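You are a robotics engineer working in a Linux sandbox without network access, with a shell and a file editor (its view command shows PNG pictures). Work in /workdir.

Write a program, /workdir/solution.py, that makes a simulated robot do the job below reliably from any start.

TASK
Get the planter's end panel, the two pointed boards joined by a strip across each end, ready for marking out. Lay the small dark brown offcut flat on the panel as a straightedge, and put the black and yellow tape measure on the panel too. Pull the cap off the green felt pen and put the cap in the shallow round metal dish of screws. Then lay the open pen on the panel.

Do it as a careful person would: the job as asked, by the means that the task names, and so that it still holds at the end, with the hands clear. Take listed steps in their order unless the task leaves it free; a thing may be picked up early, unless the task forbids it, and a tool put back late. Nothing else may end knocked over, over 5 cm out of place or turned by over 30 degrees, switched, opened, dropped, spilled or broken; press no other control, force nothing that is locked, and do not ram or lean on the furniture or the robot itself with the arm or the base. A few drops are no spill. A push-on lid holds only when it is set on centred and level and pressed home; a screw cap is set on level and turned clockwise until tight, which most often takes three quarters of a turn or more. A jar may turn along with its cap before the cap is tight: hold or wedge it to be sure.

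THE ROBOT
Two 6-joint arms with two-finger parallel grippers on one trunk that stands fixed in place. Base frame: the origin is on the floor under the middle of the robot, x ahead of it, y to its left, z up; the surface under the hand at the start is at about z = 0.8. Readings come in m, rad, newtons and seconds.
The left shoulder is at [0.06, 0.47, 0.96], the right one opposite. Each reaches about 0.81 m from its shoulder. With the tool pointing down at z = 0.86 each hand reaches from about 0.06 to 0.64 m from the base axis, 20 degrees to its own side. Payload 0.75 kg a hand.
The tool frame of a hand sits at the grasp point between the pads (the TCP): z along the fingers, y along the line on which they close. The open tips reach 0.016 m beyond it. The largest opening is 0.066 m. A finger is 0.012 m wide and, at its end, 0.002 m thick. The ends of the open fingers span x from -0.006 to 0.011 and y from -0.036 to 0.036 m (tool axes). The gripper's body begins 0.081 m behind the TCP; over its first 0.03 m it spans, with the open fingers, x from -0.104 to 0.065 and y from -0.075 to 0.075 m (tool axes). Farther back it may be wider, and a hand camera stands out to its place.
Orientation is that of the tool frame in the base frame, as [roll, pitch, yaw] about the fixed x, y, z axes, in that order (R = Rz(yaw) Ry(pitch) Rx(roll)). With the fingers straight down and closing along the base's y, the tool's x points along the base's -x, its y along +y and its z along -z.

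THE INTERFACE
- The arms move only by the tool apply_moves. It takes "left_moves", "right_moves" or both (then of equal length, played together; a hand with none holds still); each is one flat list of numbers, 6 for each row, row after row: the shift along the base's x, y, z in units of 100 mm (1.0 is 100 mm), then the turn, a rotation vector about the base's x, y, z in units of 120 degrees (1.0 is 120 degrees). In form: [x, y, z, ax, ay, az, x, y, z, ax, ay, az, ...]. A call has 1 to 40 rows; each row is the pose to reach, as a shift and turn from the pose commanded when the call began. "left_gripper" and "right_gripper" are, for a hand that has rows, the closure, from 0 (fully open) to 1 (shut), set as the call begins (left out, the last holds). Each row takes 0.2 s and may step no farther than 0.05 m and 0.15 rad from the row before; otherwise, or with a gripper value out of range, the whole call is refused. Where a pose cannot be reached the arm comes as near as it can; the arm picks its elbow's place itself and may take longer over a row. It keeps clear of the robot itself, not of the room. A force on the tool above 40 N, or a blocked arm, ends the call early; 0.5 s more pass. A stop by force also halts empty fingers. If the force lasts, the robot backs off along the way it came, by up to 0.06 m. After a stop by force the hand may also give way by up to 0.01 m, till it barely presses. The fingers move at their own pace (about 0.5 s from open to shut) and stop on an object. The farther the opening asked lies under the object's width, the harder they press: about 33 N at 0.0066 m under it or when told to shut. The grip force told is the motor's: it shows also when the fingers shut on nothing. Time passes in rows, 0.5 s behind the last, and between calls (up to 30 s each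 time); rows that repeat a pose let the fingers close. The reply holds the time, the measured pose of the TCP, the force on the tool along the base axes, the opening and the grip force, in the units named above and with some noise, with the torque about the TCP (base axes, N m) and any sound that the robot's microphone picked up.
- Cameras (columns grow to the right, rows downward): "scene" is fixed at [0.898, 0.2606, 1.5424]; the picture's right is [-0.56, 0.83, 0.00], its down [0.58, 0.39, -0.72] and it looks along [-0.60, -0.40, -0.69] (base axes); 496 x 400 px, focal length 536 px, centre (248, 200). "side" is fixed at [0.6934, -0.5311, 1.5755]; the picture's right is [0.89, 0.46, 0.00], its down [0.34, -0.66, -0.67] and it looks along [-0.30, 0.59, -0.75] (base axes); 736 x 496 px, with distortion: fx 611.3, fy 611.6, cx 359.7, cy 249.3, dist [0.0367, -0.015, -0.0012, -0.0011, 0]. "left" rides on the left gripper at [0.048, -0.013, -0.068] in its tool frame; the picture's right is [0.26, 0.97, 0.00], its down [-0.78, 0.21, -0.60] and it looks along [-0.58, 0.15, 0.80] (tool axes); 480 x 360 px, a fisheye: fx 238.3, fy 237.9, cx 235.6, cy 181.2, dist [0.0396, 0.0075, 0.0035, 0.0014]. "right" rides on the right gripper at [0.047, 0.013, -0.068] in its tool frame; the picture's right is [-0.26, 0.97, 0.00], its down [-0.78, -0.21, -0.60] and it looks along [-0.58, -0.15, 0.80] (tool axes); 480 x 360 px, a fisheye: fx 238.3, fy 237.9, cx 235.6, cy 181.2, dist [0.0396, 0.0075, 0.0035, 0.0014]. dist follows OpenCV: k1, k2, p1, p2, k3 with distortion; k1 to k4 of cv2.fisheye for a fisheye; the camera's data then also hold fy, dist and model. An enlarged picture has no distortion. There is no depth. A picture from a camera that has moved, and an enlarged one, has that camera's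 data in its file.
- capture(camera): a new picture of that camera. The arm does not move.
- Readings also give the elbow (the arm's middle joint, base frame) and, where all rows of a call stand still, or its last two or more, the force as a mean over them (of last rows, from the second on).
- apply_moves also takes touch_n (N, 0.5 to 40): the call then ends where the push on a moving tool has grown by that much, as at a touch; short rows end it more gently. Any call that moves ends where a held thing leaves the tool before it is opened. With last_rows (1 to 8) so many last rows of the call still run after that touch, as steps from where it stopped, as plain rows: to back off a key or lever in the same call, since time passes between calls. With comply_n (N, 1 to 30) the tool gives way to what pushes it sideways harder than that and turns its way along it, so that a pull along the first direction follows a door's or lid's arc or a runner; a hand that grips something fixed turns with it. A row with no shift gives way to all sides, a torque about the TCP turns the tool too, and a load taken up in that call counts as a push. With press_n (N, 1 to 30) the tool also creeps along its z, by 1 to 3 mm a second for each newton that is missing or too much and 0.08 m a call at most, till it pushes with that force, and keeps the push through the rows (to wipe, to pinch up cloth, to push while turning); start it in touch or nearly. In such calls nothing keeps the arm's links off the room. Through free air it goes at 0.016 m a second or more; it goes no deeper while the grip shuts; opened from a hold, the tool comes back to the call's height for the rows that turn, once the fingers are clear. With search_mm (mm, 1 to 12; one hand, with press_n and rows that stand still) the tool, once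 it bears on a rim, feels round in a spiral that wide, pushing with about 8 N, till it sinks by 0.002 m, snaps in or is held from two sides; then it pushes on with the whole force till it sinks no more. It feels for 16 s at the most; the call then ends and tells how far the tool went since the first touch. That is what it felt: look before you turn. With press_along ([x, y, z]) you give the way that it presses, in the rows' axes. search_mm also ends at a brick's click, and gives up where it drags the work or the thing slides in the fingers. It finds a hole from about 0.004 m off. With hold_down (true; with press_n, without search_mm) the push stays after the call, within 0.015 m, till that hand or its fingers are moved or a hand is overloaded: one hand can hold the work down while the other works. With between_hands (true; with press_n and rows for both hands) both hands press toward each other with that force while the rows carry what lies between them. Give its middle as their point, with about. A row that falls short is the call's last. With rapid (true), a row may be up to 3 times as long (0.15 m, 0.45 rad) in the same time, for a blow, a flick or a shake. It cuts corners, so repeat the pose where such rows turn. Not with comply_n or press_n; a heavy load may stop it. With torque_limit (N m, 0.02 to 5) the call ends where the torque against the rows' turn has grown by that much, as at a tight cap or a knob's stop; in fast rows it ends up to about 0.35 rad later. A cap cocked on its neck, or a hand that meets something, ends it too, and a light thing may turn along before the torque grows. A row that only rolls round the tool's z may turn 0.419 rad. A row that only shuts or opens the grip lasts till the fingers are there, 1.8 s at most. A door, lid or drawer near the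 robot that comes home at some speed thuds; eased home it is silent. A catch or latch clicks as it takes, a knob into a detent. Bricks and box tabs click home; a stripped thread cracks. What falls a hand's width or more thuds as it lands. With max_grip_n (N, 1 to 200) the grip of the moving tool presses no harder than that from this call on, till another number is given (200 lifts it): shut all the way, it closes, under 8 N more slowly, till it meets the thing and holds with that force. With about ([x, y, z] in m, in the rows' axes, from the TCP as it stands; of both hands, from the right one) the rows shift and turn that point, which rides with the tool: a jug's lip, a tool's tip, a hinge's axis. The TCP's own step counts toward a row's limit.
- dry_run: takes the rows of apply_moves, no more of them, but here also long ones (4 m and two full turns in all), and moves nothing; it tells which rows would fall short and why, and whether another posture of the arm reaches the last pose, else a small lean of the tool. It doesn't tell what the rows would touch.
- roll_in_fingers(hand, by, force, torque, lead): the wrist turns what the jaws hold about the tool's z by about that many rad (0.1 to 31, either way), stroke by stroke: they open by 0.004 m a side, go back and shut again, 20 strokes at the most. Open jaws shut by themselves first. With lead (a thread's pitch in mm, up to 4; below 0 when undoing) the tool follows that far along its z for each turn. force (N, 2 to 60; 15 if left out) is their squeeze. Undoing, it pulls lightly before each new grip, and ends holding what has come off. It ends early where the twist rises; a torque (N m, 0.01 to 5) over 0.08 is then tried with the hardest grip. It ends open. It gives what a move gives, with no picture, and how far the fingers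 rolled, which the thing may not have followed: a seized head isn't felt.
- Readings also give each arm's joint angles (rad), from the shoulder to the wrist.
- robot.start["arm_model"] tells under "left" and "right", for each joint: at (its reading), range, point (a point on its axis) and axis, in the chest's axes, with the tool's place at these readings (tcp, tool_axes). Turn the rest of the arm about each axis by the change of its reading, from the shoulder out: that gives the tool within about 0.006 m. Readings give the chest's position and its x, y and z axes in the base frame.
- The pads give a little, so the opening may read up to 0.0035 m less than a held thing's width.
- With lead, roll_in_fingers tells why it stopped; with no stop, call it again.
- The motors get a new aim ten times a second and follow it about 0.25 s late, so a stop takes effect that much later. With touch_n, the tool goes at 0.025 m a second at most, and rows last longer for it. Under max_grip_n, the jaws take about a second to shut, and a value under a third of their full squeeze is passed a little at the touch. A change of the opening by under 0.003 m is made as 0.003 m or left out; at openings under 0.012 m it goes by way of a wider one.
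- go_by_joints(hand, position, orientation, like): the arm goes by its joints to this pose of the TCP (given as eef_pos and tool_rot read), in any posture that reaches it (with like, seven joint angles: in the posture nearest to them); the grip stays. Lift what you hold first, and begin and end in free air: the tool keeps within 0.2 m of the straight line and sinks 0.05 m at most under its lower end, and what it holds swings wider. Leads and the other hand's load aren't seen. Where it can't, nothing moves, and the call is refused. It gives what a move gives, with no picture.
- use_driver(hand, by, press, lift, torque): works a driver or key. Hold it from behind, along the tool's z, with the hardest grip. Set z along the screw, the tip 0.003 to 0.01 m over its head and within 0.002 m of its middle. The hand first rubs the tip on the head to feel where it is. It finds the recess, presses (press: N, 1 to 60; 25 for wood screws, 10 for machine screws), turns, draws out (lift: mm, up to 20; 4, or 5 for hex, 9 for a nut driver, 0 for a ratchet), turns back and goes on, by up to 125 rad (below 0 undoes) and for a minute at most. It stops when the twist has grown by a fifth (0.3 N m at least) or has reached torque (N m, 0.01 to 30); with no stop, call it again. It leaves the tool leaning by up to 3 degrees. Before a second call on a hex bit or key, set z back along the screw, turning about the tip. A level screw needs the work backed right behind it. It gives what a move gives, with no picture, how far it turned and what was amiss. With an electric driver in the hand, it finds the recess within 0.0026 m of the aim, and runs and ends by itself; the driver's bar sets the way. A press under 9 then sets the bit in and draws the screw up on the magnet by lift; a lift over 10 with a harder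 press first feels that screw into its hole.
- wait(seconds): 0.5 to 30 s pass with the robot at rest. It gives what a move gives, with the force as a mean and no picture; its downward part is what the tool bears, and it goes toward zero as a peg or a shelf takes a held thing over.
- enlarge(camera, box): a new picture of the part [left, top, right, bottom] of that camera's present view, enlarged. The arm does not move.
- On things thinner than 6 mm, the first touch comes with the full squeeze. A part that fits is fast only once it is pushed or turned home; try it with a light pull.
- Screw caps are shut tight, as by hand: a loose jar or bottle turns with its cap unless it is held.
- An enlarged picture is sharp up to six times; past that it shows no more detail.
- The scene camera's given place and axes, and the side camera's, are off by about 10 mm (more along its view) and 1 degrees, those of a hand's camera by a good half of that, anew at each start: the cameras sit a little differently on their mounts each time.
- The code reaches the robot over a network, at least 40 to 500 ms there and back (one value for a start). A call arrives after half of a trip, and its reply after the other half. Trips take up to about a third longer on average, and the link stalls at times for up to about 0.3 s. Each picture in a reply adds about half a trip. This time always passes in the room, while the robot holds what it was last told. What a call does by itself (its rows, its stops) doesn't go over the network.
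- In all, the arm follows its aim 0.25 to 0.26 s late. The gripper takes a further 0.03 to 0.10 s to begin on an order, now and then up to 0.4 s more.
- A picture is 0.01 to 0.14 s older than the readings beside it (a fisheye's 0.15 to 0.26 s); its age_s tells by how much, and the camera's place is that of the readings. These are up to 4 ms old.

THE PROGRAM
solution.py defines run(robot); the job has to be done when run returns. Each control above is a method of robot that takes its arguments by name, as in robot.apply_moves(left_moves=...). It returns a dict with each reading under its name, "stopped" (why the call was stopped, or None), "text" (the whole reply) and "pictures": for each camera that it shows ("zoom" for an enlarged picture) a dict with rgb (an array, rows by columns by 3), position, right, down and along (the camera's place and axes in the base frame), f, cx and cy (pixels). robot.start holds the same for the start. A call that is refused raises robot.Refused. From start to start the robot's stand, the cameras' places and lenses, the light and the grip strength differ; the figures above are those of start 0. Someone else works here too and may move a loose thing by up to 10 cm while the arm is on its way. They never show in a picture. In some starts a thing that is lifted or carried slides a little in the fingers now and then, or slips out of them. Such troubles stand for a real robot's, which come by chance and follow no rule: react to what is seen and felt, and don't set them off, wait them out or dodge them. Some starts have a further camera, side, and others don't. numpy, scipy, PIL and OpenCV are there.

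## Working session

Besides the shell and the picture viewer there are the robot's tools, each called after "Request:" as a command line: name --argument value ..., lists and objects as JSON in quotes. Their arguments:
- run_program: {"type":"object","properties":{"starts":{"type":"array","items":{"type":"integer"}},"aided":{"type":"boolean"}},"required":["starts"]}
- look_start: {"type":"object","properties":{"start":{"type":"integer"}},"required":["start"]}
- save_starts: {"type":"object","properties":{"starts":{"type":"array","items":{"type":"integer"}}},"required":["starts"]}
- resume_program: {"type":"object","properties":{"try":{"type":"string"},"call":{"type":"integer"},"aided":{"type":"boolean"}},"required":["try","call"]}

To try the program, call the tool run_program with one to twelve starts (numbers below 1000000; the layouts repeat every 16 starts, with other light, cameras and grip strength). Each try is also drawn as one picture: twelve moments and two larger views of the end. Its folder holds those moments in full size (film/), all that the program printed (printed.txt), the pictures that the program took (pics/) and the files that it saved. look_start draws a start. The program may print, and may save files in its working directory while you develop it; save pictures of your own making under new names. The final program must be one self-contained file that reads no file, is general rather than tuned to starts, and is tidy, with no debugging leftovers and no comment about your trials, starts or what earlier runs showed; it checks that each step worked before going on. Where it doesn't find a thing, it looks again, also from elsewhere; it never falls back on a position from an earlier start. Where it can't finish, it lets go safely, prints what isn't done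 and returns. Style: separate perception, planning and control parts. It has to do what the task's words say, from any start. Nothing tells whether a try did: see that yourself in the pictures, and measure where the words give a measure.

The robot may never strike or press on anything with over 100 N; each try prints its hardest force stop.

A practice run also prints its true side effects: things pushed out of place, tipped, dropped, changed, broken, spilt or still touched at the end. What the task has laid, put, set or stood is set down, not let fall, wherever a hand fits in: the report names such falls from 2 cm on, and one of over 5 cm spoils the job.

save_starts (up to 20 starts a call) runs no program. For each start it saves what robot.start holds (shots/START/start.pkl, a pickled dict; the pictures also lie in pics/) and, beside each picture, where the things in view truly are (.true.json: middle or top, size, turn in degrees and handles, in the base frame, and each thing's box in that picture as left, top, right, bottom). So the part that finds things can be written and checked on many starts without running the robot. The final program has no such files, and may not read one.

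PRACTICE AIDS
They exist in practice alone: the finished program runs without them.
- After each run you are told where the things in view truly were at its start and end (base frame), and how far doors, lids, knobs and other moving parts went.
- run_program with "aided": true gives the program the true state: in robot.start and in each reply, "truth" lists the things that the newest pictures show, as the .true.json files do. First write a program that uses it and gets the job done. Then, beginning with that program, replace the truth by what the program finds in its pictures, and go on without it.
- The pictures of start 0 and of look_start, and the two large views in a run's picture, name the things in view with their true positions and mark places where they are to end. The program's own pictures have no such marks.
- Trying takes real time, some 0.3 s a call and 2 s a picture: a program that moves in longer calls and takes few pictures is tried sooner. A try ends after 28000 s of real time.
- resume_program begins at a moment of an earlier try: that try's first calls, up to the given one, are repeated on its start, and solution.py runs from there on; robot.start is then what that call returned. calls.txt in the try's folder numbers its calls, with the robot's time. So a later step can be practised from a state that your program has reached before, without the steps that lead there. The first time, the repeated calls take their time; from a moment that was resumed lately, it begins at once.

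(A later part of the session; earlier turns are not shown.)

```bash
cd /workdir && sed -n 620,1180p solution.py
```

```text
    GRID = Grid(WORK[0] - 0.15, WORK[1] + 0.15, 0.001)

    def __init__(self, solids, margin=0.0):
        self.map = np.full(self.GRID.shape, TOP, np.float32)
        for solid in sorted(solids, key=lambda solid: solid[:, 2].max()):
            outline = (solid[:, None, :2] + ring(margin, 12)).reshape(-1, 2)
            cells = np.round(self.GRID.index(outline)[:, ::-1]).astype(np.int32)
            cv2.fillConvexPoly(self.map, cv2.convexHull(cells), float(solid[:, 2].max()))

    def height(self, points):
        cells = np.clip(np.round(self.GRID.index(points)).astype(int), 0, np.array(self.GRID.shape) - 1)
        return self.map[cells[..., 0], cells[..., 1]]

    def gap(self, points):
        """How far the lowest of these points is over what lies under it."""
        return float((points[:, 2] - self.height(points)).min())


class Scene:
    """The things of the job, the screws in the dish and other clutter."""

    def __init__(self):
        self.things, self.clutter = {}, []
        self.screws = np.zeros((0, 3))      # from the middle of the dish
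        self.ground = []                    # outlines of things that have stood on the top

    def solids(self, without=None):
        solids = list(self.clutter)
        for name, thing in self.things.items():
            if name == "dish":
                inner, outer = ring(DISH_RADIUS - 0.003), ring(DISH_RADIUS)
                parts = [prism(np.r_[inner[[k - 1, k]], outer[[k - 1, k]]], 0, DISH_HEIGHT) for k in range(len(outer))]
                parts.append(prism(inner, 0, SCREWS_TOP))
                solids += [thing.middle + part for part in parts]
            elif name != without:
                solids += thing.solids
        return solids

    def floor(self, name):
        """What a thing may be lying on: the top, the panel, the offcut and the bottom of the dish."""
        under = {other: thing for other, thing in self.things.items() if other != name and name not in UNHANDLED}
        solids = [solid for other in ("panel", "offcut") if other in under for solid in under[other].solids]
        if "dish" in under:
            solids.append(under["dish"].middle + prism(ring(DISH_RADIUS), 0, DISH_FLOOR))
        return Terrain(solids, 0.002)

    def bears(self, points):
        """Whether these points are over the part of the top that is known to bear things."""
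        border = ConvexHull(np.concatenate(self.ground)).equations
        return (points[:, :2] @ border[:, :2].T + border[:, 2]).max() < 0

    def in_place(self, name):
        """Whether the cap is in the dish, or another thing lies flat on the panel's boards."""
        thing = self.things[name]
        if name == "cap":
            offset = thing.middle - self.things["dish"].middle
            return np.hypot(*offset[:2]) < DISH_FLOOR_RADIUS and offset[2] < DISH_HEIGHT + CAP.width
        pose = inverse(self.things["panel"].pose) @ thing.pose
        outline = carry(pose, thing.shape.points)[:, :2]
        return ((outline > BAY[0] - 0.006).all() and (outline < BAY[1] + 0.006).all()
                and abs(pose[2, 3] - thing.shape.rest - BOARD) < 0.006)


# ======================================================================================
# Perception: finding things
# ======================================================================================

def ramp(values, low, high):
    return np.clip((values - low) / (high - low), 0, 1)


@lru_cache(maxsize=40)
def likeness(view, colour):
    """How much each pixel looks like a material, from 0 to 1."""
    light, warm, green = np.moveaxis(view.tones(), -1, 0)
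    if colour == "green":
        return ramp(green - 0.5 * warm, 0.05, 0.4)
    if colour == "black":
        yellow = ramp(np.minimum(green, warm / 2), 0.12, 0.25)
        return np.maximum(ramp(light, -0.4, -0.9) * ramp(warm, 0.22, 0.1), yellow)
    if colour == "pale wood":
        return ramp(warm, 0.03, 0.11)
    if colour == "card":
        return np.maximum(ramp(warm, 0.05, 0.2), ramp(light, -0.7, -1.2))
    if colour == "dark wood":
        return ramp(warm, 0.08, 0.2) * ramp(light, 0.1, -0.15) * ramp(blur(green - 0.1 * warm, 1.2), -0.008, -0.028)
    return 0.8 * ramp(blur(np.abs(warm + 0.05) + np.abs(green), 1.5), 0.3, 0.15)


@lru_cache(maxsize=40)
def contrasts(view):
    return view.tones() / np.float32([0.12, 0.06, 0.03])


def from_above(views, points, paint):
    """The mean over the views of what paint(view, pixels) makes of a grid of points, as layers."""
    total, weights = 0.0, 0.01
    for view in views:
        weight = view.sees(points) * ramp(unit(view.eye - points)[..., 2], 0.35, 0.9) ** 2
        weight = (weight / (1 + view.grain(points) / 0.001))[..., None]
        total, weights = total + weight * np.dstack(paint(view, view.project(points))), weights + weight
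    return np.moveaxis(total / weights, -1, 0).astype(np.float32)


def stencil(thing, cell):
    """What a thing at the origin looks like from above: its colour against a band round it, and its edges."""
    half = int(np.linalg.norm(thing.shape.points[:, :2], axis=1).max() / cell) + 12
    inside, edges = np.zeros((2 * half + 1,) * 2, np.uint8), np.zeros((2 * half + 1,) * 2, complex)
    for solid in thing.solids:
        cv2.fillConvexPoly(inside, cv2.convexHull(np.round(solid[:, 1::-1] / cell + half).astype(np.int32)), 1)
    rim = 2 if thing.shape.colour == "green" else int(0.01 / cell)
    band = grown(inside, 2 * rim) & ~grown(inside, rim)
    points, normals = edges_of(thing, 10 * UP)
    cells = np.round(points[:, :2].T / cell + half).astype(int)
    np.add.at(edges, tuple(cells), (normals @ [1, 1j, 0]) ** 2 / len(points))
    return inside / inside.sum() - band / band.sum(), edges.real, edges.imag


def guesses(shape, views, floor, area):
    """Poses of a shape lying on the floor, where its colour and its edges fit the pictures best."""
    def paint(view, pixels):
        down, across = np.gradient(blur(sample(contrasts(view), pixels), 0.8), axis=(0, 1))
        edges = ((down + 1j * across) ** 2).sum(axis=-1)
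        edges *= (1.5 if shape.sharp else 0.3) / (np.abs(edges) + 0.1)
        return sample(likeness(view, shape.colour), pixels), edges.real, edges.imag

    grid = Grid(*area, 0.004 if shape.large else 0.002)
    body, rises = shape, [shape.parts[0][:, 2].max() * shape.sharp + shape.rest]
    if shape is CARTON:
        body, rises = replace(shape, parts=shape.parts[:1]), [0.0] + rises
    points = grid.points(floor.height(grid.points(0.0)))
    layers = np.mean([from_above(views, points + UP * rise, paint) for rise in rises], axis=0)
    yaws = np.radians([0] if shape is DISH else np.arange(0, 360, 3) if shape is PANEL else np.arange(0, 180, 5))
    scores = np.array([sum(cv2.filter2D(layer, -1, kernel, borderType=cv2.BORDER_REPLICATE)
                           for layer, kernel in zip(layers, stencil(Thing(body, level(0, 0, 0, yaw)), grid.cell)))
                       for yaw in yaws])
    best, yaw = scores.max(axis=0), yaws[scores.argmax(axis=0)]
    cells = np.argwhere((best == ndimage.maximum_filter(best, 11)) & (best > max(0.08, 0.4 * best.max())))
    for cell in cells[np.argsort(-best[tuple(cells.T)])[:4]]:
        pose = level(*grid.place(cell, shape.rest), yaw[tuple(cell)])
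        for height in np.unique(floor.height(carry(pose, shape.underside))):
            yield Thing(shape, shifted(pose, UP * height))


def edges_of(thing, eye):
    """Points on a thing's outline and upper edges as seen from eye, and the way out across the edge at each."""
    points, normals = [], []
    spacing = 0.008 if thing.shape.large else 0.0025
    for part, solid in zip(thing.shape.parts, thing.solids):
        sight = unit(solid.mean(axis=0) - eye)
        flat = (solid - eye) @ np.linalg.svd(sight[None])[2][1:].T / ((solid - eye) @ sight)[:, None]
        groups = [np.arange(len(part))]
        if thing.shape.sharp:
            groups.append(np.flatnonzero(part[:, 2] == part[:, 2].max()))
        for group in groups:
            loop = solid[group[cv2.convexHull(flat[group].astype(np.float32), returnPoints=False)[:, 0]]]
            sides = np.roll(loop, -1, axis=0) - loop
            across = np.cross(unit(loop - eye), sides)
            lengths = np.linalg.norm(across, axis=1) + 1e-9
            across *= np.sign((across * (loop - loop.mean(axis=0))).sum()) / lengths[:, None]
            ends = np.cumsum(lengths)
            along = np.arange(spacing / 2, ends[-1], spacing)
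            side = np.searchsorted(ends, along)
            points.append(loop[side] + sides[side] * (1 - (ends[side] - along) / lengths[side])[:, None])
            normals.append(across[side])
    points, normals = np.concatenate(points), np.concatenate(normals)
    shown = ~thing.hides(points, eye) if len(thing.shape.parts) > 1 else slice(None)
    return points[shown], normals[shown]


def measure(thing, view, reach):
    """For the edge points that a view shows: their places and normals, how far out the picture has the edge,
    how clearly it has it, and the uncertainty of that distance."""
    points, normals = edges_of(thing, view.eye)
    share = view.sees(points)
    points, normals, grain = points[share], normals[share], view.grain(points[share])
    if len(points) < 8:
        return None
    ticks = np.maximum(reach / 8, 0.6 * grain)[:, None] * np.arange(-15, 16)
    pixels = view.project(points[:, None] + ticks[..., None] * normals[:, None])
    values = sample(contrasts(view) if thing.shape.sharp else likeness(view, thing.shape.colour), pixels)
    step = (values[:, :-4] + values[:, 1:-3] - values[:, 3:-1] - values[:, 4:]) / 2
    step = np.linalg.norm(step, axis=-1) if thing.shape.sharp else 5 * np.maximum(step, 0)
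    step *= ndimage.minimum_filter1d(sample(view.clear, pixels), 5)[:, 2:-2]
    peak = (step[:, 1:-1] >= step[:, :-2]) & (step[:, 1:-1] > step[:, 2:])
    ticks, strength = ticks[:, 3:-3], (step / (step + 1))[:, 1:-1] * peak
    rows, best = np.arange(len(points)), (strength ** 2 * np.exp(-0.5 * (np.arange(-12, 13) / 8) ** 2)).argmax(axis=1)
    before, top, after = (step[rows, best + k] for k in range(3))
    fine = np.clip(0.5 * (after - before) / (2 * top - before - after + 1e-6), -0.5, 0.5)
    offsets = ticks[rows, best] + fine * (ticks[:, 1] - ticks[:, 0])
    return points, normals, offsets, strength[rows, best], np.hypot(0.0006, 0.8 * grain)


def best_views(thing, views, count=6):
    def worth(view):
        points = edges_of(thing, view.eye)[0]
        return (view.sees(points) * unit(view.eye - points)[:, 2] / (0.0005 + view.grain(points))).mean()

    return sorted(views, key=worth, reverse=True)[:count]


SURE = 0.3                  # the support from which a thing counts as seen
RESTING = np.array([0.02, 0.02, 1e-5, 1e-5, 1e-5, 0.3])     # how far a fit may shift and turn a thing, in its own axes
LOOSE = np.array([0.02, 0.02, 0.005, 0.1, 0.1, 0.3])
HELD = np.array([0.01, 0.003, 0.01, 0.02, 0.2, 0.04])


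def fit(thing, views, freedom, reach=0.008):
    """Moves a thing until its edges lie on those in the pictures."""
    first = thing.pose
    if thing.shape is DISH:
        freedom = np.r_[freedom[:5], 1e-5]
    for reach in np.geomspace(reach, 0.002, 7):
        found = [edges for edges in (measure(thing, view, reach) for view in views) if edges]
        if not found:
            break
        points, normals, offsets, strength, doubt = (np.concatenate(column) for column in zip(*found))
        slopes = np.c_[normals @ thing.pose[:3, :3], np.cross(points - thing.middle, normals) @ thing.pose[:3, :3]]
        slopes *= freedom
        gone = inverse(first) @ thing.pose
        gone, change = np.r_[gone[:3, 3], turn_of(gone)] / freedom, np.zeros(6)
        for scale in (1.0, 0.5, 0.25, 0.25):
            spread = doubt ** 2 + (scale * reach) ** 2
            weights = ramp(strength, 0.35, 0.7) / (1 + (offsets - slopes @ change) ** 2 / spread) ** 2
            weights /= spread + 9 * doubt ** 2
            change = np.linalg.solve(slopes.T * weights @ slopes + np.eye(6), slopes.T * weights @ offsets - gone)
        change *= freedom
        thing = replace(thing, pose=thing.pose @ frame(change[:3], turn(change[3:])))
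    return thing


def colour_of(thing, view, points, normals, doubt):
    """How far a view shows the thing's colour inside these edge points and, for a rod, no farther than its ends."""
    looks = likeness(view, thing.shape.colour)
    if thing.shape.colour != "green":
        return sample(looks, view.project(0.7 * points + 0.3 * points.mean(axis=0))).mean()
    axis = thing.pose[:3, 0]
    outward = normals @ axis / np.linalg.norm(np.cross(unit(points - view.eye), axis), axis=1)
    beyond = sample(looks, view.project(points + (0.002 + 3 * doubt[:, None]) * normals))
    ends = [(way * outward > 0.8) & (way * (points - thing.middle) @ axis > 0.7 * thing.shape.points[:, 0].max())
            for way in (1, -1)]
    spill = max(beyond[end].mean() if end.any() else 0 for end in ends)
    return sample(looks, view.project(points - 0.003 * normals)).mean() * (1 - spill)


def support(thing, views):
    """How well the pictures bear a thing out, from 0 to 1, and how many whole views of it they amount to."""
    scores, shares, endwise = [], [], []
    for view in views:
        found = measure(thing, view, 0.002)
        if found is not None:
            points, normals, offsets, strength, doubt = found
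            match = ramp(strength, 0.4, 0.6) * np.exp(-0.5 * (offsets / (1.5 * doubt)) ** 2)
            scores.append(match * colour_of(thing, view, points, normals, doubt))
            shares.append(len(points) / len(edges_of(thing, view.eye)[0]))
            endwise.append(np.abs(normals @ thing.pose[:3, 0]) > np.abs(normals @ thing.pose[:3, 1]))
    if not scores:
        return 0.0, 0.0
    scores, endwise = np.concatenate(scores), np.concatenate(endwise)
    groups = [group for group in (endwise, ~endwise) if group.sum() > 10 and thing.shape.colour != "green"]
    return min([scores.mean()] + [1.2 * scores[group].mean() for group in groups]), sum(shares)


def certainty(thing, views, enough=1.5):
    """The support for a thing, less where the pictures amount to fewer than enough whole views of it."""
    score, shown = support(thing, views)
    return score * min(shown / enough, 1)


def both_ways(thing):
    """A thing and, if its ends differ, the same turned end for end."""
    return [thing] + [replace(thing, pose=thing.pose @ level(0, 0, 0, np.pi))] * thing.shape.ends_differ


def cap_first(pen, views):
    """The pen, turned end for end if the dark joint between cap and barrel shows on its other half."""
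    joints = np.zeros(2)
    for view in views:
        across = unit(np.cross(view.eye - pen.middle, pen.pose[:3, 0]))
        axes = np.array([pen.pose[:3, 0], across, np.cross(pen.pose[:3, 0], across)])
        strip = corners(JOINT_AT + np.linspace(-0.007, 0.007, 29), (-0.002, 0, 0.002), (0.004,))
        points = pen.middle + np.array([strip, strip * [-1, 1, 1]]) @ axes
< truncated lines 284-294 >
...ax()
        area = WORK if near is None else np.clip([near[:2] - radius, near[:2] + radius], *WORK)
        for guess in guesses(shape, views, floor, area):
            chosen = best_views(guess, views)
            for thing in both_ways(guess):
                flat = fit(thing, chosen, RESTING, 0.014 if shape is CARTON else 0.008)
                found.append((certainty(flat, chosen), flat))
                if name not in UNHANDLED:
                    loose = fit(flat, chosen, LOOSE)
                    found.append((0.85 * certainty(loose, chosen), loose))
    score, thing = max(found, key=lambda option: option[0], default=(0, None))
    if score < SURE:
        return None
    return replace(cap_first(thing, views) if thing.shape is PEN else thing, clarity=score)


def confirm(known, views, closely):
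    """A thing fitted anew, or None if it is not there. Unless it is looked for closely, it may be out of sight."""
    views = [view for view in views if unit(view.eye - known.middle)[2] > 0.4 or closely]
    thing = fit(known, views, RESTING)
    score, shown = support(thing, views)
    if shown < 0.7 and not closely:
        return known
    if score < np.clip(0.7 * known.clarity, SURE, 0.45):
        return None
    return cap_first(thing, views) if thing.shape is PEN else thing


def confirm_held(held, tool, views):
    """Where the pictures show a thing that may have slid or swung between the fingers, in the tool's axes; or None."""
    views, found = [view.unloaded() for view in views], []
    slips = [*itertools.product((0, -0.2, 0.2, -0.4, 0.4), (0, -0.015, 0.015), (0,)),
             *itertools.product((0,), (0,), np.arange(0.009, held.shape.overlap, 0.008))]
    for swing, slide, sag in slips:
        pose = tool @ frame(rotation=turn([0, swing, 0])) @ held.pose @ level(slide, 0, -sag)
        thing = fit(Thing(held.shape, pose), views, HELD)
        found.append((certainty(thing, views, 1.0) - 0.1 * abs(swing) - 3 * abs(slide) - 2 * sag, thing))
    score, thing = max(found, key=lambda option: option[0])
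    return thing.moved(inverse(tool)) if score > 1.5 * SURE else None


def find_screws(views, dish):
    """Places on the bottom of the dish, from its middle, where the pictures are busiest."""
    def paint(view, pixels):
        light = sample(contrasts(view), pixels)[..., 0]
        return [blur(np.abs(light - blur(light, 3.0)), 1.0)]

    points = Grid(dish.middle - 0.05, dish.middle + 0.05, 0.001).points(TOP + DISH_FLOOR + 0.002)
    inside = np.linalg.norm((points - dish.middle)[..., :2], axis=-1) < DISH_FLOOR_RADIUS - 0.005
    busy = from_above(views, points, paint)[0][inside]
    return points[inside][busy > np.percentile(busy, 70)] - dish.middle


def find_clutter(views, scene):
    """Solids round all else that stands on the top: places in the air through which hardly a view shows the top."""
    grid, tones = Grid(*WORK, 0.005), [view.tones() for view in views]
    standing, solids = Terrain(scene.solids(), 0.02).height(grid.points(TOP)) < TOP + 0.001, []
    for height in TOP + np.arange(0.02, 0.16, 0.02):
        points = grid.points(height)
        seen = np.array([view.sees(points) & (unit(view.eye - points)[..., 2] > 0.15) for view in views])
        light, warm, _ = np.moveaxis([sample(tone, view.project(points)) for view, tone in zip(views, tones)], -1, 0)
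        count, tinted = seen.sum(axis=0), seen & (warm > 0.2)
        covered = (tinted | seen & (light < -0.6)).sum(axis=0)
        standing &= (count >= 3) & (covered >= 0.75 * count) & (tinted.sum(axis=0) >= 0.4 * count)
        labels, _ = ndimage.label(ndimage.binary_opening(standing, np.ones((4, 4))))
        standing = labels > 0
        for label in np.unique(labels)[1:]:
            cells = np.argwhere(grown(labels == label, 1))
            solids.append(grid.place(cells[ConvexHull(cells).vertices], height + 0.02))
    return solids


# ======================================================================================
# Planning
# ======================================================================================

HOVER = 0.045               # a hand comes to a grasp or a place from this far above
CLEAR = 0.012               # height kept over everything
STRAY = 0.004               # how far a moving hand may sink under its way
PULL = 0.045                # how far the cap is drawn off
TAKE_AT = 0.042             # where the second hand holds the pen
LEANS = (0, 10, 18, 25, 30, 35, 40)
MARGINS = ((0.008, 0), (0.004, 2), (0.002, 4))      # room left round obstacles, and the cost of so little
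HOMES = {"offcut": (-0.02, 0.054), "tape": (0.052, -0.060), "open pen": (-0.015, -0.008)}   # from the bay's middle


@dataclass(frozen=True, eq=False)
class Move:
    """A hand's pose for taking or leaving a thing, and how far its fingers are open there."""
    hand: str
    pose: np.ndarray
    opening: float
    cost: float = 0.0
    shift: tuple = (0.0, 0.0, 0.0)      # how far it goes on from there when it pushes


def strain(arm, pose):
    """How awkward a pose is for an arm: its stretch, the twist of its wrist, and a wrist that is nearly straight."""
    x, y, z = carry(pose, arm.wrist) - arm.shoulder
    stretch, bearing = math.hypot(x, y, z) / arm.span, math.atan2(y, x)
    twist = abs(wrapped(heading(-pose[:3, 0]) - bearing))
    if stretch > 0.955 or twist > 2.7 or math.hypot(x, y) < 0.17:
        return np.inf
    slope = math.acos(stretch) - math.atan2(z, math.hypot(x, y))
    out, aside, up = pose[:3, 2] @ turn(UP * bearing)
    bend = 0.6 * abs(aside) - out * math.sin(slope) - up * math.cos(slope)
    if bend < 0.15:
        return np.inf
    return (max(stretch - 0.82, 0) / 0.08) ** 2 + (twist / 1.8) ** 4 + (max(0.4 - bend, 0) / 0.15) ** 2


def reaches(arm, *poses):
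    return all(arm.joints_for(shifted(pose, UP * rise)) is not None for pose in poses for rise in (0, HOVER))


def cheapest(options):
    """What goes with the finite costs among (cost, ...) tuples, the cheapest first."""
    return sorted((option for option in options if option[0] < np.inf), key=lambda option: option[0])


def gripping(thing, spot, facing, lean):
    """The tool's pose that closes across a thing at a spot along it, facing along it or against it."""
    axes = pointing(np.degrees(heading(thing.pose[:3, 0] * facing)), lean)
    lowest = (hand_parts(0)[0] @ axes[2]).min()
    return frame(carry(thing.pose, [spot, 0, 0]) - UP * (thing.shape.bite + lowest), axes)


def held_in(tool, thing):
    """The thing in the tool's axes once the fingers have squared and centred it."""
    pose = inverse(tool) @ thing.pose
    spot = carry(pose, [thing.shape.spot, 0, 0]) * [1, 0, 1]
    along = unit(pose[:3, 0] * [1, 0, 1])
    across = np.array([0, -np.sign(along[0]), 0])
    return Thing(thing.shape, frame(spot - along * thing.shape.spot, np.c_[along, across, np.cross(along, across)]))


def panel_places(panel, name, shape):
    """Places (cost, pose) that lie wholly on the boards between the strips, square with the panel."""
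    away = 1 if panel.pose[0, 0] > 0 else -1
    home = BAY.mean(axis=0) + away * np.array(HOMES[name])
    places = []
    for quarter in range(4):
        outline = carry(level(0, 0, 0, quarter * np.pi / 2), shape.points)[:, :2]
        low, high = BAY[0] - outline.min(axis=0) + 0.01, BAY[1] - outline.max(axis=0) - 0.01
        for x, y in itertools.product(*[np.linspace(a, b, int((b - a) / 0.012) + 2) for a, b in zip(low, high)]):
            cost = (np.hypot(x - home[0], y - home[1]) / 0.025) ** 2 + 3 * (quarter % 2)
            places.append((cost, panel.pose @ level(x, y, BOARD + shape.rest, quarter * np.pi / 2)))
    return places


def dish_places(dish, screws):
    """Places (cost, pose) for the cap that keep the fingers over the rim, the farther from the screws the better."""
    places = []
    for angle, radius, facing in itertools.product(np.radians(np.arange(0, 360, 10)), (0.0265, 0.013, 0), (1, -1)):
        pose = level(*dish.middle, angle) @ level(radius, 0, DISH_HEIGHT + CAP.bite + 0.002, facing * np.pi / 2)
        near = np.abs(carry(inverse(pose), dish.middle + screws)[:, :2]) - [0.0185, 0]
        crowd = np.exp(-(np.linalg.norm(np.maximum(near, 0), axis=1) / 0.008) ** 2).sum()
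        places.append((100 * crowd / max(len(screws), 1), pose))
    return places


def spare_places(scene, shape, near):
    """Places (cost, pose) on the part of the top that has borne things, best close to `near` and pointing ahead."""
    steps, places = np.arange(-0.24, 0.25, 0.03), []
    for dx, dy, yaw in itertools.product(steps, 2 * steps, np.radians(np.arange(-180, 180, 30))):
        pose = level(near[0] + dx, near[1] + dy, TOP + shape.rest, yaw)
        if scene.bears(carry(pose, shape.points)):
            places.append(((np.hypot(dx, dy) / 0.05) ** 2 + 3 * yaw ** 2, pose))
    return places


def plan_place(arm, held, places, solids):
    """The best way for this hand to leave what it holds at one of the places, or None."""
    tools = [(cost, pose, pose @ inverse(held.pose)) for cost, pose in places]
    options = cheapest((cost + strain(arm, tool), pose, tool) for cost, pose, tool in tools)
    opening, moves = min(held.shape.width + (0.004 if held.shape is CAP else 0.009), WIDEST), []
    for margin, risk in MARGINS:
        terrain = Terrain(solids, margin)
        for cost, pose, tool in options:
            if terrain.gap(carry(pose, held.shape.underside)) < -0.002:
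                continue
            points = carry(tool, hand_points(opening))
            rise, jut = max(-terrain.gap(points), 0), pose[2, 3] - held.shape.rest - points[:, 2].min()
            if rise < np.clip(jut + 0.004, held.shape.bite, 0.018) and reaches(arm, tool):
                moves.append(Move(arm.hand, shifted(tool, UP * rise), opening, cost + risk))
                break
    return min(moves, key=lambda move: move.cost, default=None)


def plan_grasp(arms, thing, solids, sequel, leans=LEANS, facings=(1, -1)):
    """The best way to take a thing, or None. sequel(arm, held) plans the move that follows."""
    tools = [(arm, lean, gripping(thing, thing.shape.spot, facing, lean))
             for arm in arms for facing in facings for lean in leans]
    options = cheapest((strain(arm, tool) + (lean / 30) ** 2, arm, tool) for arm, lean, tool in tools)
    sequels = [sequel(arm, held_in(tool, thing)) for _, arm, tool in options]
    options = cheapest((cost + move.cost, arm, tool) for (cost, arm, tool), move in zip(options, sequels) if move)
    moves = []
    for (margin, risk), spare in zip(MARGINS, (0.022, 0.014, 0.008)):
        terrain, opening = Terrain(solids, margin), min(thing.shape.width + spare, WIDEST)
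        for cost, arm, tool in options:
            rise = max(-terrain.gap(carry(tool, hand_points(opening))), 0)
            if rise < thing.shape.bite - 0.002 and reaches(arm, tool):
                moves.append(Move(arm.hand, shifted(tool, UP * rise), opening, cost + risk))
                break
    return min(moves, key=lambda move: move.cost, default=None)


def plan_stroke(arms, thing, shift, solids):
    """The best way for shut fingertips to get behind a thing and slide it by shift, or None."""
    way, options = unit(shift), []
    for arm, swing, lean, aside in itertools.product(arms, range(-60, 61, 15), (*LEANS, 45, 50), (0, -0.012, 0.012)):
        axes = pointing(np.degrees(heading(thing.middle - arm.shoulder)) + swing, lean)
        tip = min(hand_parts(0)[0] @ axes.T, key=lambda corner: corner[2])
        tool = frame(thing.middle + aside * np.cross(UP, way) - tip, axes)
        cost = strain(arm, shifted(tool, -0.04 * way)) + strain(arm, shifted(tool, shift))
        options.append((cost + (lean / 30) ** 2 + 200 * abs(aside), arm, tool))
    others, itself, points = Terrain(solids, 0.004), Terrain(thing.solids, 0.005), hand_points(0)
    for cost, arm, tool in cheapest(options):
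        near = carry(tool, points[points[:, 2] > -0.065])
        back = next((back for back in np.arange(0.01, 0.1, 0.003) if itself.gap(near - back * way) > 0), 0.1)
        poses = [shifted(tool, share * shift - back * way) for share in (0, 0.5, 1)]
        if all(others.gap(carry(pose, points)) > 0 for pose in poses) and reaches(arm, *poses):
            return Move(arm.hand, poses[0], 0.0, cost, shift + 0.006 * way)
    return None


def plan_push(arms, scene, name):
    """A stroke that slides a thing to where it can be grasped, or None."""
    thing, solids, ends = scene.things[name], scene.solids(name), []
    bare, wide, under = Terrain(solids), Terrain(solids, 0.008), carry(thing.pose, thing.shape.underside)
    for quarter, slant, distance in itertools.product(range(4), (0, -0.3, 0.3), (0.035, 0.055, 0.08)):
        shift = distance * turn(UP * (heading(thing.pose[:3, 0]) + quarter * np.pi / 2 + slant))[:, 0]
        gaps = [bare.gap(under + share * shift) for share in (0.25, 0.5, 0.75)] + [wide.gap(under + shift)]
        if min(gaps) > -0.003 and scene.bears(under + shift):
            end = thing.moved(frame(shift - UP * gaps[-1]))
            grasp = plan_grasp(arms, end, solids, lambda arm, held: Move(arm.hand, held.pose, 0))
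            ends.append((distance / 0.05 + 3 * abs(slant) + (grasp.cost if grasp else np.inf), shift))
    return next(filter(None, (plan_stroke(arms, thing, shift, solids) for _, shift in cheapest(ends))), None)


def taking(pen):
    """The second hand's pose on the barrel of a pen that is held out."""
    return shifted(gripping(Thing(BARREL, pen.pose), TAKE_AT, -1, 35), -UP * 0.002)


def plan_handover(giver, taker, held, near, solids):
    """The pose in which one hand holds the pen out to the other, low and close to `near`, or None."""
    options, steps, swings = [], np.arange(-0.15, 0.16, 0.03), np.arange(-0.6, 0.7, 0.3)
    towards = heading(taker.shoulder - giver.shoulder)
    for dx, dy, rise, swing, roll in itertools.product(steps, steps, (0, 0.02), swings, (0, -0.4, 0.4)):
        pen = level(near[0] + dx, near[1] + dy, TOP + 0.044 + rise, towards + swing)
        pen = pen @ frame(rotation=turn([roll, 0, 0]))
        give = pen @ inverse(held.pose)
        cost = strain(giver, give) + (np.hypot(dx, dy) / 0.05) ** 2 + 50 * rise + abs(roll)
        if cost < np.inf:
            take = taking(Thing(PEN, pen))
            options.append((cost + 3 * strain(taker, take), pen, give, take))
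    terrain, shut, wide = Terrain(solids, 0.01), hand_points(CAP.width), hand_points(0.04)
    for _, pen, give, take in cheapest(options):
        drawn = shifted(give, -PULL * pen[:3, 0])
        points = [carry(give, shut), carry(take, wide), carry(drawn, shut), carry(pen, PEN.underside)]
        if terrain.gap(np.concatenate(points)) > CLEAR and KDTree(points[0]).query(points[1])[0].min() > 0.03 \
                and reaches(giver, give, drawn) and reaches(taker, take):
            return give
    return None


def plan_viewpoint(arm, point, swing, solids):
```

View /workdir/runs/025_start44/film.png

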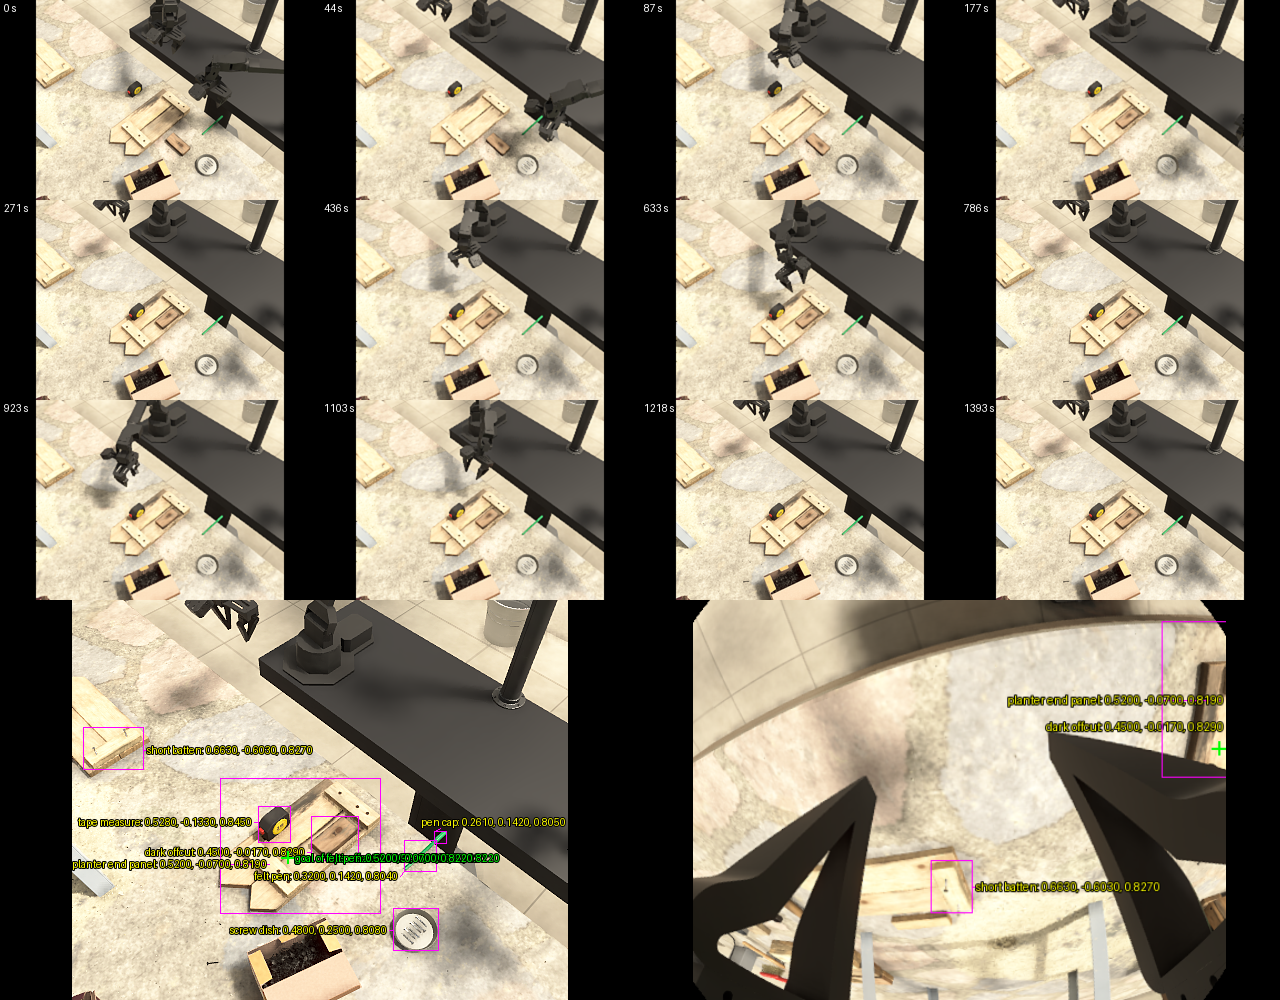

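```bash
cd /workdir && ls runs | tail -20; ls runs/025_start44 runs/025_start44/pics | head -120; free -g; df -h /workdir /tmp; nproc
```

```text
023_start2
023_start8
024_start0
024_start1
024_start2
024_start3
024_start4
024_start5
025_start43
025_start44
025_start45
025_start46
025_start47
025_start48
025_start49
025_start50
025_start51
025_start52
025_start53
025_start54
runs/025_start44:
calls.txt
film
film.png
pics
printed.txt
solution.py

runs/025_start44/pics:
000_left.json
000_left.png
000_right.json
000_right.png
000_scene.json
000_scene.png
000_side.json
000_side.png
004_scene.json
004_scene.png
005_side.json
005_side.png
010_left.json
010_left.png
014_left.json
014_left.png
018_left.json
018_left.png
023_left.json
023_left.png
027_left.json
027_left.png
031_left.json
031_left.png
037_right.json
037_right.png
041_right.json
041_right.png
045_right.json
045_right.png
050_right.json
050_right.png
054_right.json
054_right.png
058_right.json
058_right.png
070_left.json
070_left.png
071_zoom.json
071_zoom.png
072_zoom.json
072_zoom.png
085_left.json
085_left.png
086_zoom.json
086_zoom.png
087_zoom.json
087_zoom.png
095_left.json
095_left.png
096_zoom.json
096_zoom.png
097_zoom.json
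097_zoom.png
117_right.json
117_right.png
121_right.json
121_right.png
122_zoom.json
122_zoom.png
123_zoom.json
123_zoom.png
131_right.json
131_right.png
132_zoom.json
132_zoom.png
133_zoom.json
133_zoom.png
137_right.json
137_right.png
141_right.json
141_right.png
142_zoom.json
142_zoom.png
143_zoom.json
143_zoom.png
157_right.json
157_right.png
158_zoom.json
158_zoom.png
159_zoom.json
159_zoom.png
164_right.json
164_right.png
165_zoom.json
165_zoom.png
166_zoom.json
166_zoom.png
181_right.json
181_right.png
184_right.json
184_right.png
185_zoom.json
185_zoom.png
186_zoom.json
186_zoom.png
189_scene.json
189_scene.png
190_side.json
190_side.png
194_left.json
194_left.png
197_left.json
197_left.png
201_left.json
201_left.png
207_left.json
207_left.png
211_left.json
211_left.png
214_left.json
               total        used        free      shared  buff/cache   available
Mem:               3           0           3           0           0           3
Swap:              0           0           0
Filesystem      Size  Used Avail Use% Mounted on
/dev/vda        252G  8.0G   74G  10% /
/dev/vda        252G  8.0G   74G  10% /
2
```

```bash
cd /workdir && sed -n 1180,1834p solution.py | head -340
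```

```text
def plan_viewpoint(arm, point, swing, solids):
    """A pose from which the hand's camera sees a point well, or None."""
    terrain = Terrain(solids, 0.02)
    for lean, distance in itertools.product((0, 10, 20, 30, 40), (0.21, 0.28)):
        axes = pointing(np.degrees(heading(point - arm.shoulder)) + swing, lean)
        pose = frame(point - axes @ (distance * unit(np.array([-0.42, 0, 1])) + arm.camera[:3, 3]), axes)
        if strain(arm, pose) < 3 and terrain.gap(carry(pose, hand_points(WIDEST))) > CLEAR and reaches(arm, pose):
            return pose
    return None


def straight_way(arm, joints, target, step):
    """Poses on the straight line to target, turned as an even change of the joints would turn the tool."""
    start, goal = arm.true_pose(joints), arm.joints_for(target)
    if goal is None:
        raise Failure(f"the {arm.hand} hand cannot reach its goal")
    shift = (target - start)[:3, 3]
    swing = max(angle_between(start, target), np.abs(goal - joints).max())
    count = int(1.3 * max(np.linalg.norm(shift) / step, swing / 0.11)) + 1
    times = np.arange(1, count + 1) / count
    times -= 0.3 * np.sin(2 * np.pi * times) / (2 * np.pi)
    return [arm.within_reach(frame(start[:3, 3] + t * shift, arm.true_pose(joints + t * (goal - joints))[:3, :3]))
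            for t in times]


def travelling_height(way, points, solids):
    """The least height of the TCP at which these points of the tool clear everything along the way."""
    terrain = Terrain(solids, 0.012)
    return max(pose[2, 3] + CLEAR + STRAY - terrain.gap(carry(pose, points)) for pose in way)


# ======================================================================================
# Control: moving and looking
# ======================================================================================

class Body:
    """The robot, driven in true poses through the calibration."""

    def __init__(self, robot):
        self.robot, self.state = robot, robot.start
        self.rig = Rig(robot.start)
        self.arms = self.rig.arms
        self.aims = {hand: self.joints(hand) for hand in HANDS}     # where the joints would creep to at rest
        self.held = {}          # hand -> (name, thing in the tool's axes)

    def joints(self, hand):
        arm = self.arms[hand]
        rough = np.array(self.state[hand + "_joint angles"])[arm.JOINTS]
        fine = arm.solve(arm.read_pose(self.state), rough)
        return rough if fine is None else fine

    def pose(self, hand):
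        return self.arms[hand].true_pose(self.joints(hand))

    def width(self, hand):
        return self.state[hand + "_width"]

    def presses(self, hand):
        return self.state[hand + "_ft_force"][2] > 14

    def holds(self, hand, width):
        return -0.0045 < self.width(hand) - width < 0.004

    def check_holds(self):
        for hand, (name, thing) in self.held.items():
            if not self.holds(hand, thing.shape.width):
                raise Failure(f"the {name} has left the {hand} hand")

    def rest(self, seconds=0.5):
        self.state = self.robot.wait(seconds=seconds)

    def view(self, camera, picture):
        view = self.rig.view(camera, picture, self.joints(camera) if camera in HANDS else None)
        view.robot = {hand: robot_parts(self.arms[hand], self.joints(hand), self.width(hand)) for hand in HANDS}
        view.loads = [solid for hand, (_, held) in self.held.items() for solid in held.moved(self.pose(hand)).solids]
        return view

    def look(self, camera):
        if camera in HANDS:
            self.rest(0.7)
        return self.view(camera, self.robot.capture(camera=camera)["pictures"][camera])

    def zooms(self, point, radius):
        """Enlarged pictures of the ball round point from those fixed cameras that have it in view."""
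        views = []
        for camera in self.rig.fixed:
            whole = self.rig.view(camera, self.robot.start["pictures"][camera])
            middle, size = whole.project(point), np.array(whole.rgb.shape[1::-1])
            if whole.shows(middle):
                half = max(radius / whole.grain(point), size[1] / 12)
                box = np.r_[np.maximum(middle - half, 0), np.minimum(middle + half, size)].astype(int).tolist()
                views.append(self.view(camera, self.robot.enlarge(camera=camera, box=box)["pictures"]["zoom"]))
        return views

    def play(self, hand, path, **options):
        """Runs through joint readings, each joint aimed ahead by what friction and weight take from it."""
        arm, last = self.arms[hand], self.joints(hand)
        slack, sag = arm.friction(last)
        lead = np.clip(self.aims[hand] - last, -slack, slack)
        origin, rows = arm.chain(last + lead + sag)[0], [np.zeros(6)]
        for joints in path:
            slack, sag = arm.friction(joints)
            lead, last = np.clip(lead + 12 * (joints - last), -slack, slack), joints
            aim = arm.chain(joints + lead + sag)[0]
            row = np.r_[(aim - origin)[:3, 3], turn_of(aim[:3, :3] @ origin[:3, :3].T)]
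            count = int(max(np.linalg.norm((row - rows[-1]).reshape(2, 3), axis=1) / [0.048, 0.145])) + 1
            rows += list(np.linspace(rows[-1], row, count + 1)[1:])
        rows = np.array(rows[1:] + rows[-1:]) / np.repeat([0.1, np.radians(120)], 3)
        try:
            self.state = self.robot.apply_moves(**{hand + "_moves": rows.ravel().tolist()}, **options)
        except self.robot.Refused as refusal:
            raise Failure(f"a move of the {hand} hand was refused: {refusal}") from refusal
        if self.state["stopped"]:
            self.aims[hand] = self.joints(hand)
            kind = Failure if "left the tool" in self.state["stopped"] else Bump
            raise kind(f"the {hand} hand was stopped: {self.state['stopped']}")
        self.aims[hand] = self.joints(hand) + np.clip(lead + last - self.joints(hand), -slack, slack)

    def follow(self, hand, poses):
        self.check_holds()
        path = [self.joints(hand)]
        for pose in poses:
            path.append(self.arms[hand].joints_for(pose, path[-1]))
            if path[-1] is None:
                raise Failure(f"the {hand} hand has no way to its goal")
        self.play(hand, path[1:])

    def move(self, hand, target, step=0.03, within=0.003):
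        """Takes the hand straight to target and corrects it until it is within that distance."""
        way = straight_way(self.arms[hand], self.joints(hand), target, step)
        for first in range(0, len(way), 18):
            self.follow(hand, way[first:first + 18])
        height = np.inf
        for _ in range(4):
            pose = self.pose(hand)
            miss = np.linalg.norm((target - pose)[:3, 3])
            if miss < within and angle_between(pose, target) < 8 * within:
                break
            stalled, height = pose[2, 3] > max(target[2, 3] + 0.002, height - 0.001), pose[2, 3]
            if miss > 0.04 or stalled and self.presses(hand):
                raise Bump(f"the {hand} hand fell short of its goal")
            self.follow(hand, way[-1:])

    def raise_by(self, hand, rise, step=0.012):
        self.move(hand, self.arms[hand].within_reach(shifted(self.pose(hand), UP * rise)), step, 0.005)

    def lower(self, hand, target, beyond=0.0):
        """Lets the hand down from over target, step by step, until it meets something or is `beyond` past it."""
        floor = target[2, 3] - beyond
        if self.pose(hand)[2, 3] > target[2, 3] + 0.024:
            self.move(hand, shifted(target, UP * 0.02), 0.01, 0.004)
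        free, stalls = [], 0
        for _ in range(20):
            height = self.pose(hand)[2, 3]
            if height < floor + 0.0008:
                break
            step = min(0.004 if height > target[2, 3] + 0.006 else 0.0025, height - floor)
            self.follow(hand, [shifted(target, UP * (height - step - target[2, 3]))])
            push = self.state[hand + "_ft_force"][2]
            if height - self.pose(hand)[2, 3] > 0.5 * step:
                free, stalls = free + [push], 0
            else:
                stalls += 1
            if stalls and push > np.median(free[-4:] or [8.0]) + 4 or stalls == 4 or push > 22:
                break
        return self.pose(hand)[2, 3] - target[2, 3]

    def grip(self, hand, opening):
        self.play(hand, [self.joints(hand)], **{hand + "_gripper": float(np.clip(1 - opening / WIDEST, 0, 1))})
        return self.width(hand)


# ======================================================================================
# Control: the job
# ======================================================================================

PARK = (0.30, 0.50, 1.05)
WAIT = (0.42, 0.36)
SURVEY = [(0.44, 0.32, 1.02, 0, 0), (0.48, 0.22, 0.96, 70, 0), (0.38, 0.18, 0.96, 0, 28),
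          (0.42, 0.10, 0.97, -90, 25), (0.44, 0.12, 0.97, -20, 6), (0.36, 0.26, 0.95, -80, -8)]
FREE_HEIGHT = TOP + 0.1     # an empty hand travels at least this high
MOVED = 0.007               # a thing that is seen farther off than this is searched for anew
MOST_STEPS, MOST_FAILURES, MOST_BUMPS = 45, 10, 4
GOALS = {"offcut": "the offcut lying flat on the panel", "tape": "the tape measure on the panel",
         "cap": "the pen's cap in the dish", "open pen": "the open pen lying on the panel"}


def mirrored(hand, x, y, z, yaw=0.0, lean=0.0):
    """A pose given for the left hand, for either hand."""
    return frame((x, SIDE[hand] * y, z), pointing(SIDE[hand] * yaw, lean))


def other_than(hand):
    return HANDS[1 - HANDS.index(hand)]


class Job:
    def __init__(self, robot):
        self.body, self.scene = Body(robot), Scene()
        self.things, self.held = self.scene.things, self.body.held
        self.calibrated = False
        self.unsure = set()                 # things that must be searched for before they are used
        self.laid = set()                   # things that a hand has set down in their place

    # ---- moving ----

    def free_hands(self):
        return [hand for hand in HANDS if hand not in self.held]

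    def holder(self, name):
        return next((hand for hand, (held, _) in self.held.items() if held == name), None)

    def travel(self, hand, goal, within=0.003):
        """Up as far as needed, across, and down to the goal."""
        body, start = self.body, self.body.pose(hand)
        distance, angle = np.linalg.norm((goal - start)[:3, 3]), angle_between(goal, start)
        if distance < within and angle < 8 * within:
            return
        points, step, height = hand_points(round(body.width(hand), 3)), 0.035, FREE_HEIGHT * (distance > 0.08)
        if hand in self.held:
            load = self.held[hand][1]
            points, step, height = np.r_[points, carry(load.pose, load.shape.underside)], 0.02, 0.0
        if np.linalg.norm((goal - start)[:2, 3]) > 0.01 or angle > 0.15:
            way = [start] + straight_way(body.arms[hand], body.joints(hand), goal, 0.015)
            height = max(height, travelling_height(way, points, self.scene.solids()))
            if start[2, 3] < height - 0.004:
                body.raise_by(hand, height - start[2, 3])
            if goal[2, 3] < height - 0.004:
                body.move(hand, body.arms[hand].within_reach(shifted(goal, UP * (height - goal[2, 3]))), step, 0.006)
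                step = 0.012
        body.move(hand, goal, step, within)
        body.check_holds()

    def park(self, hand):
        pose = self.body.pose(hand)
        if hand in self.held:
            self.travel(hand, frame((WAIT[0], SIDE[hand] * WAIT[1], pose[2, 3]), pose[:3, :3]), 0.03)
        else:
            self.travel(hand, mirrored(hand, *PARK), 0.03)

    def bring(self, hand, goal, within=0.003):
        """Takes a hand to a goal after getting the other one out of its way."""
        other = other_than(hand)
        if other not in self.held or np.linalg.norm((self.body.pose(other) - goal)[:2, 3]) < 0.19:
            self.park(other)
        self.travel(hand, goal, within)

    # ---- looking ----

    def survey(self):
        """Pictures of the whole top from the fixed cameras and the free hands."""
        body = self.body
        for hand in HANDS:
            self.park(hand)
        for camera in body.rig.fixed:
            yield body.look(camera)
        for hand in self.free_hands():
            body.grip(hand, WIDEST)
            for pose in (mirrored(hand, *pose) for pose in SURVEY):
                if body.arms[hand].joints_for(pose) is not None:
                    self.travel(hand, pose, 0.02)
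                    yield body.look(hand)
            self.park(hand)

    def get_bearings(self):
        """Calibrates arms and cameras on the top, and finds everything on it."""
        rig, views = self.body.rig, []
        for view in self.survey():
            rig.add(view, 0.07 if sum(other.camera == view.camera for other in views) < 3 else 0.03)
            views.append(view)
        if rig.polish() > 0.002:
            raise Failure("the cameras could not be brought to agree")
        rig.balance()
        self.calibrated = True
        for name in (*UNHANDLED, "offcut", "tape", "pen"):
            self.unsure.add(name)
            if self.locate(name, views) and name != "pen":
                self.scene.ground.append(np.concatenate(self.things[name].solids)[:, :2])
        self.scene.clutter = find_clutter(views, self.scene)

    def look_at(self, point):
        """Pictures of a place from two sides by the hand best suited, and from the fixed cameras."""
        arms, solids, views = self.body.arms, self.scene.solids(), []
        for hand in sorted(HANDS, key=lambda hand: (hand in self.held, np.linalg.norm(arms[hand].shoulder - point))):
            poses = [plan_viewpoint(arms[hand], point, swing, solids) for swing in (-35, 35, 0)]
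            for pose in [pose for pose in poses if pose is not None][:2]:
                self.bring(hand, pose, 0.01)
                if hand not in self.held and self.body.width(hand) < WIDEST - 0.005:
                    self.body.grip(hand, WIDEST)
                views.append(self.body.look(hand))
            if views:
                break
        return views + self.body.zooms(point, 0.2)

    def forget(self, *names):
        for name in names:
            self.things.pop(name, None)
            self.unsure.discard(name)

    def locate(self, name, views, near=None, sure=SURE):
        """Finds a thing in pictures and notes its place, and whether the pen has its cap on."""
        thing = find(name, views, self.scene, near)
        if thing is None and name in ("cap", "open pen") and not self.held:
            whole = find("pen", views, self.scene, near)
            if whole is not None and whole.shape is PEN and whole.clarity > 2 * SURE:
                self.forget("cap", "open pen")
                name, thing = "pen", whole
        if thing is None or thing.clarity < sure:
            return False
        if name == "pen" and thing.shape is BARREL:
            self.forget("pen")
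            self.unsure.add("cap")
            name = "open pen"
        if name == "dish":
            self.scene.screws = find_screws(views, thing)
        self.things[name] = thing
        self.unsure.discard(name)
        return True

    def search(self, name, views=()):
        """Finds a thing anew: in the pictures at hand, by a look round its last place, or all over the top."""
        self.unsure.add(name)
        if name in self.things:
            point = np.r_[self.things[name].middle[:2], TOP]
            if len(views) > 1 and self.locate(name, views, point, 0.55):
                return views
            views = self.look_at(point)
            if self.locate(name, views, point):
                return views
        views = list(self.survey())
        if not self.locate(name, views):
            if name != "screw box":
                raise Failure(f"the {name} cannot be found")
            self.forget(name)
        self.scene.clutter = find_clutter(views, self.scene)
        return views

    def notice(self, views, closely=None):
        """Checks all known things against new pictures, refitting the one named; tells whether any had moved."""
        moved = False
```

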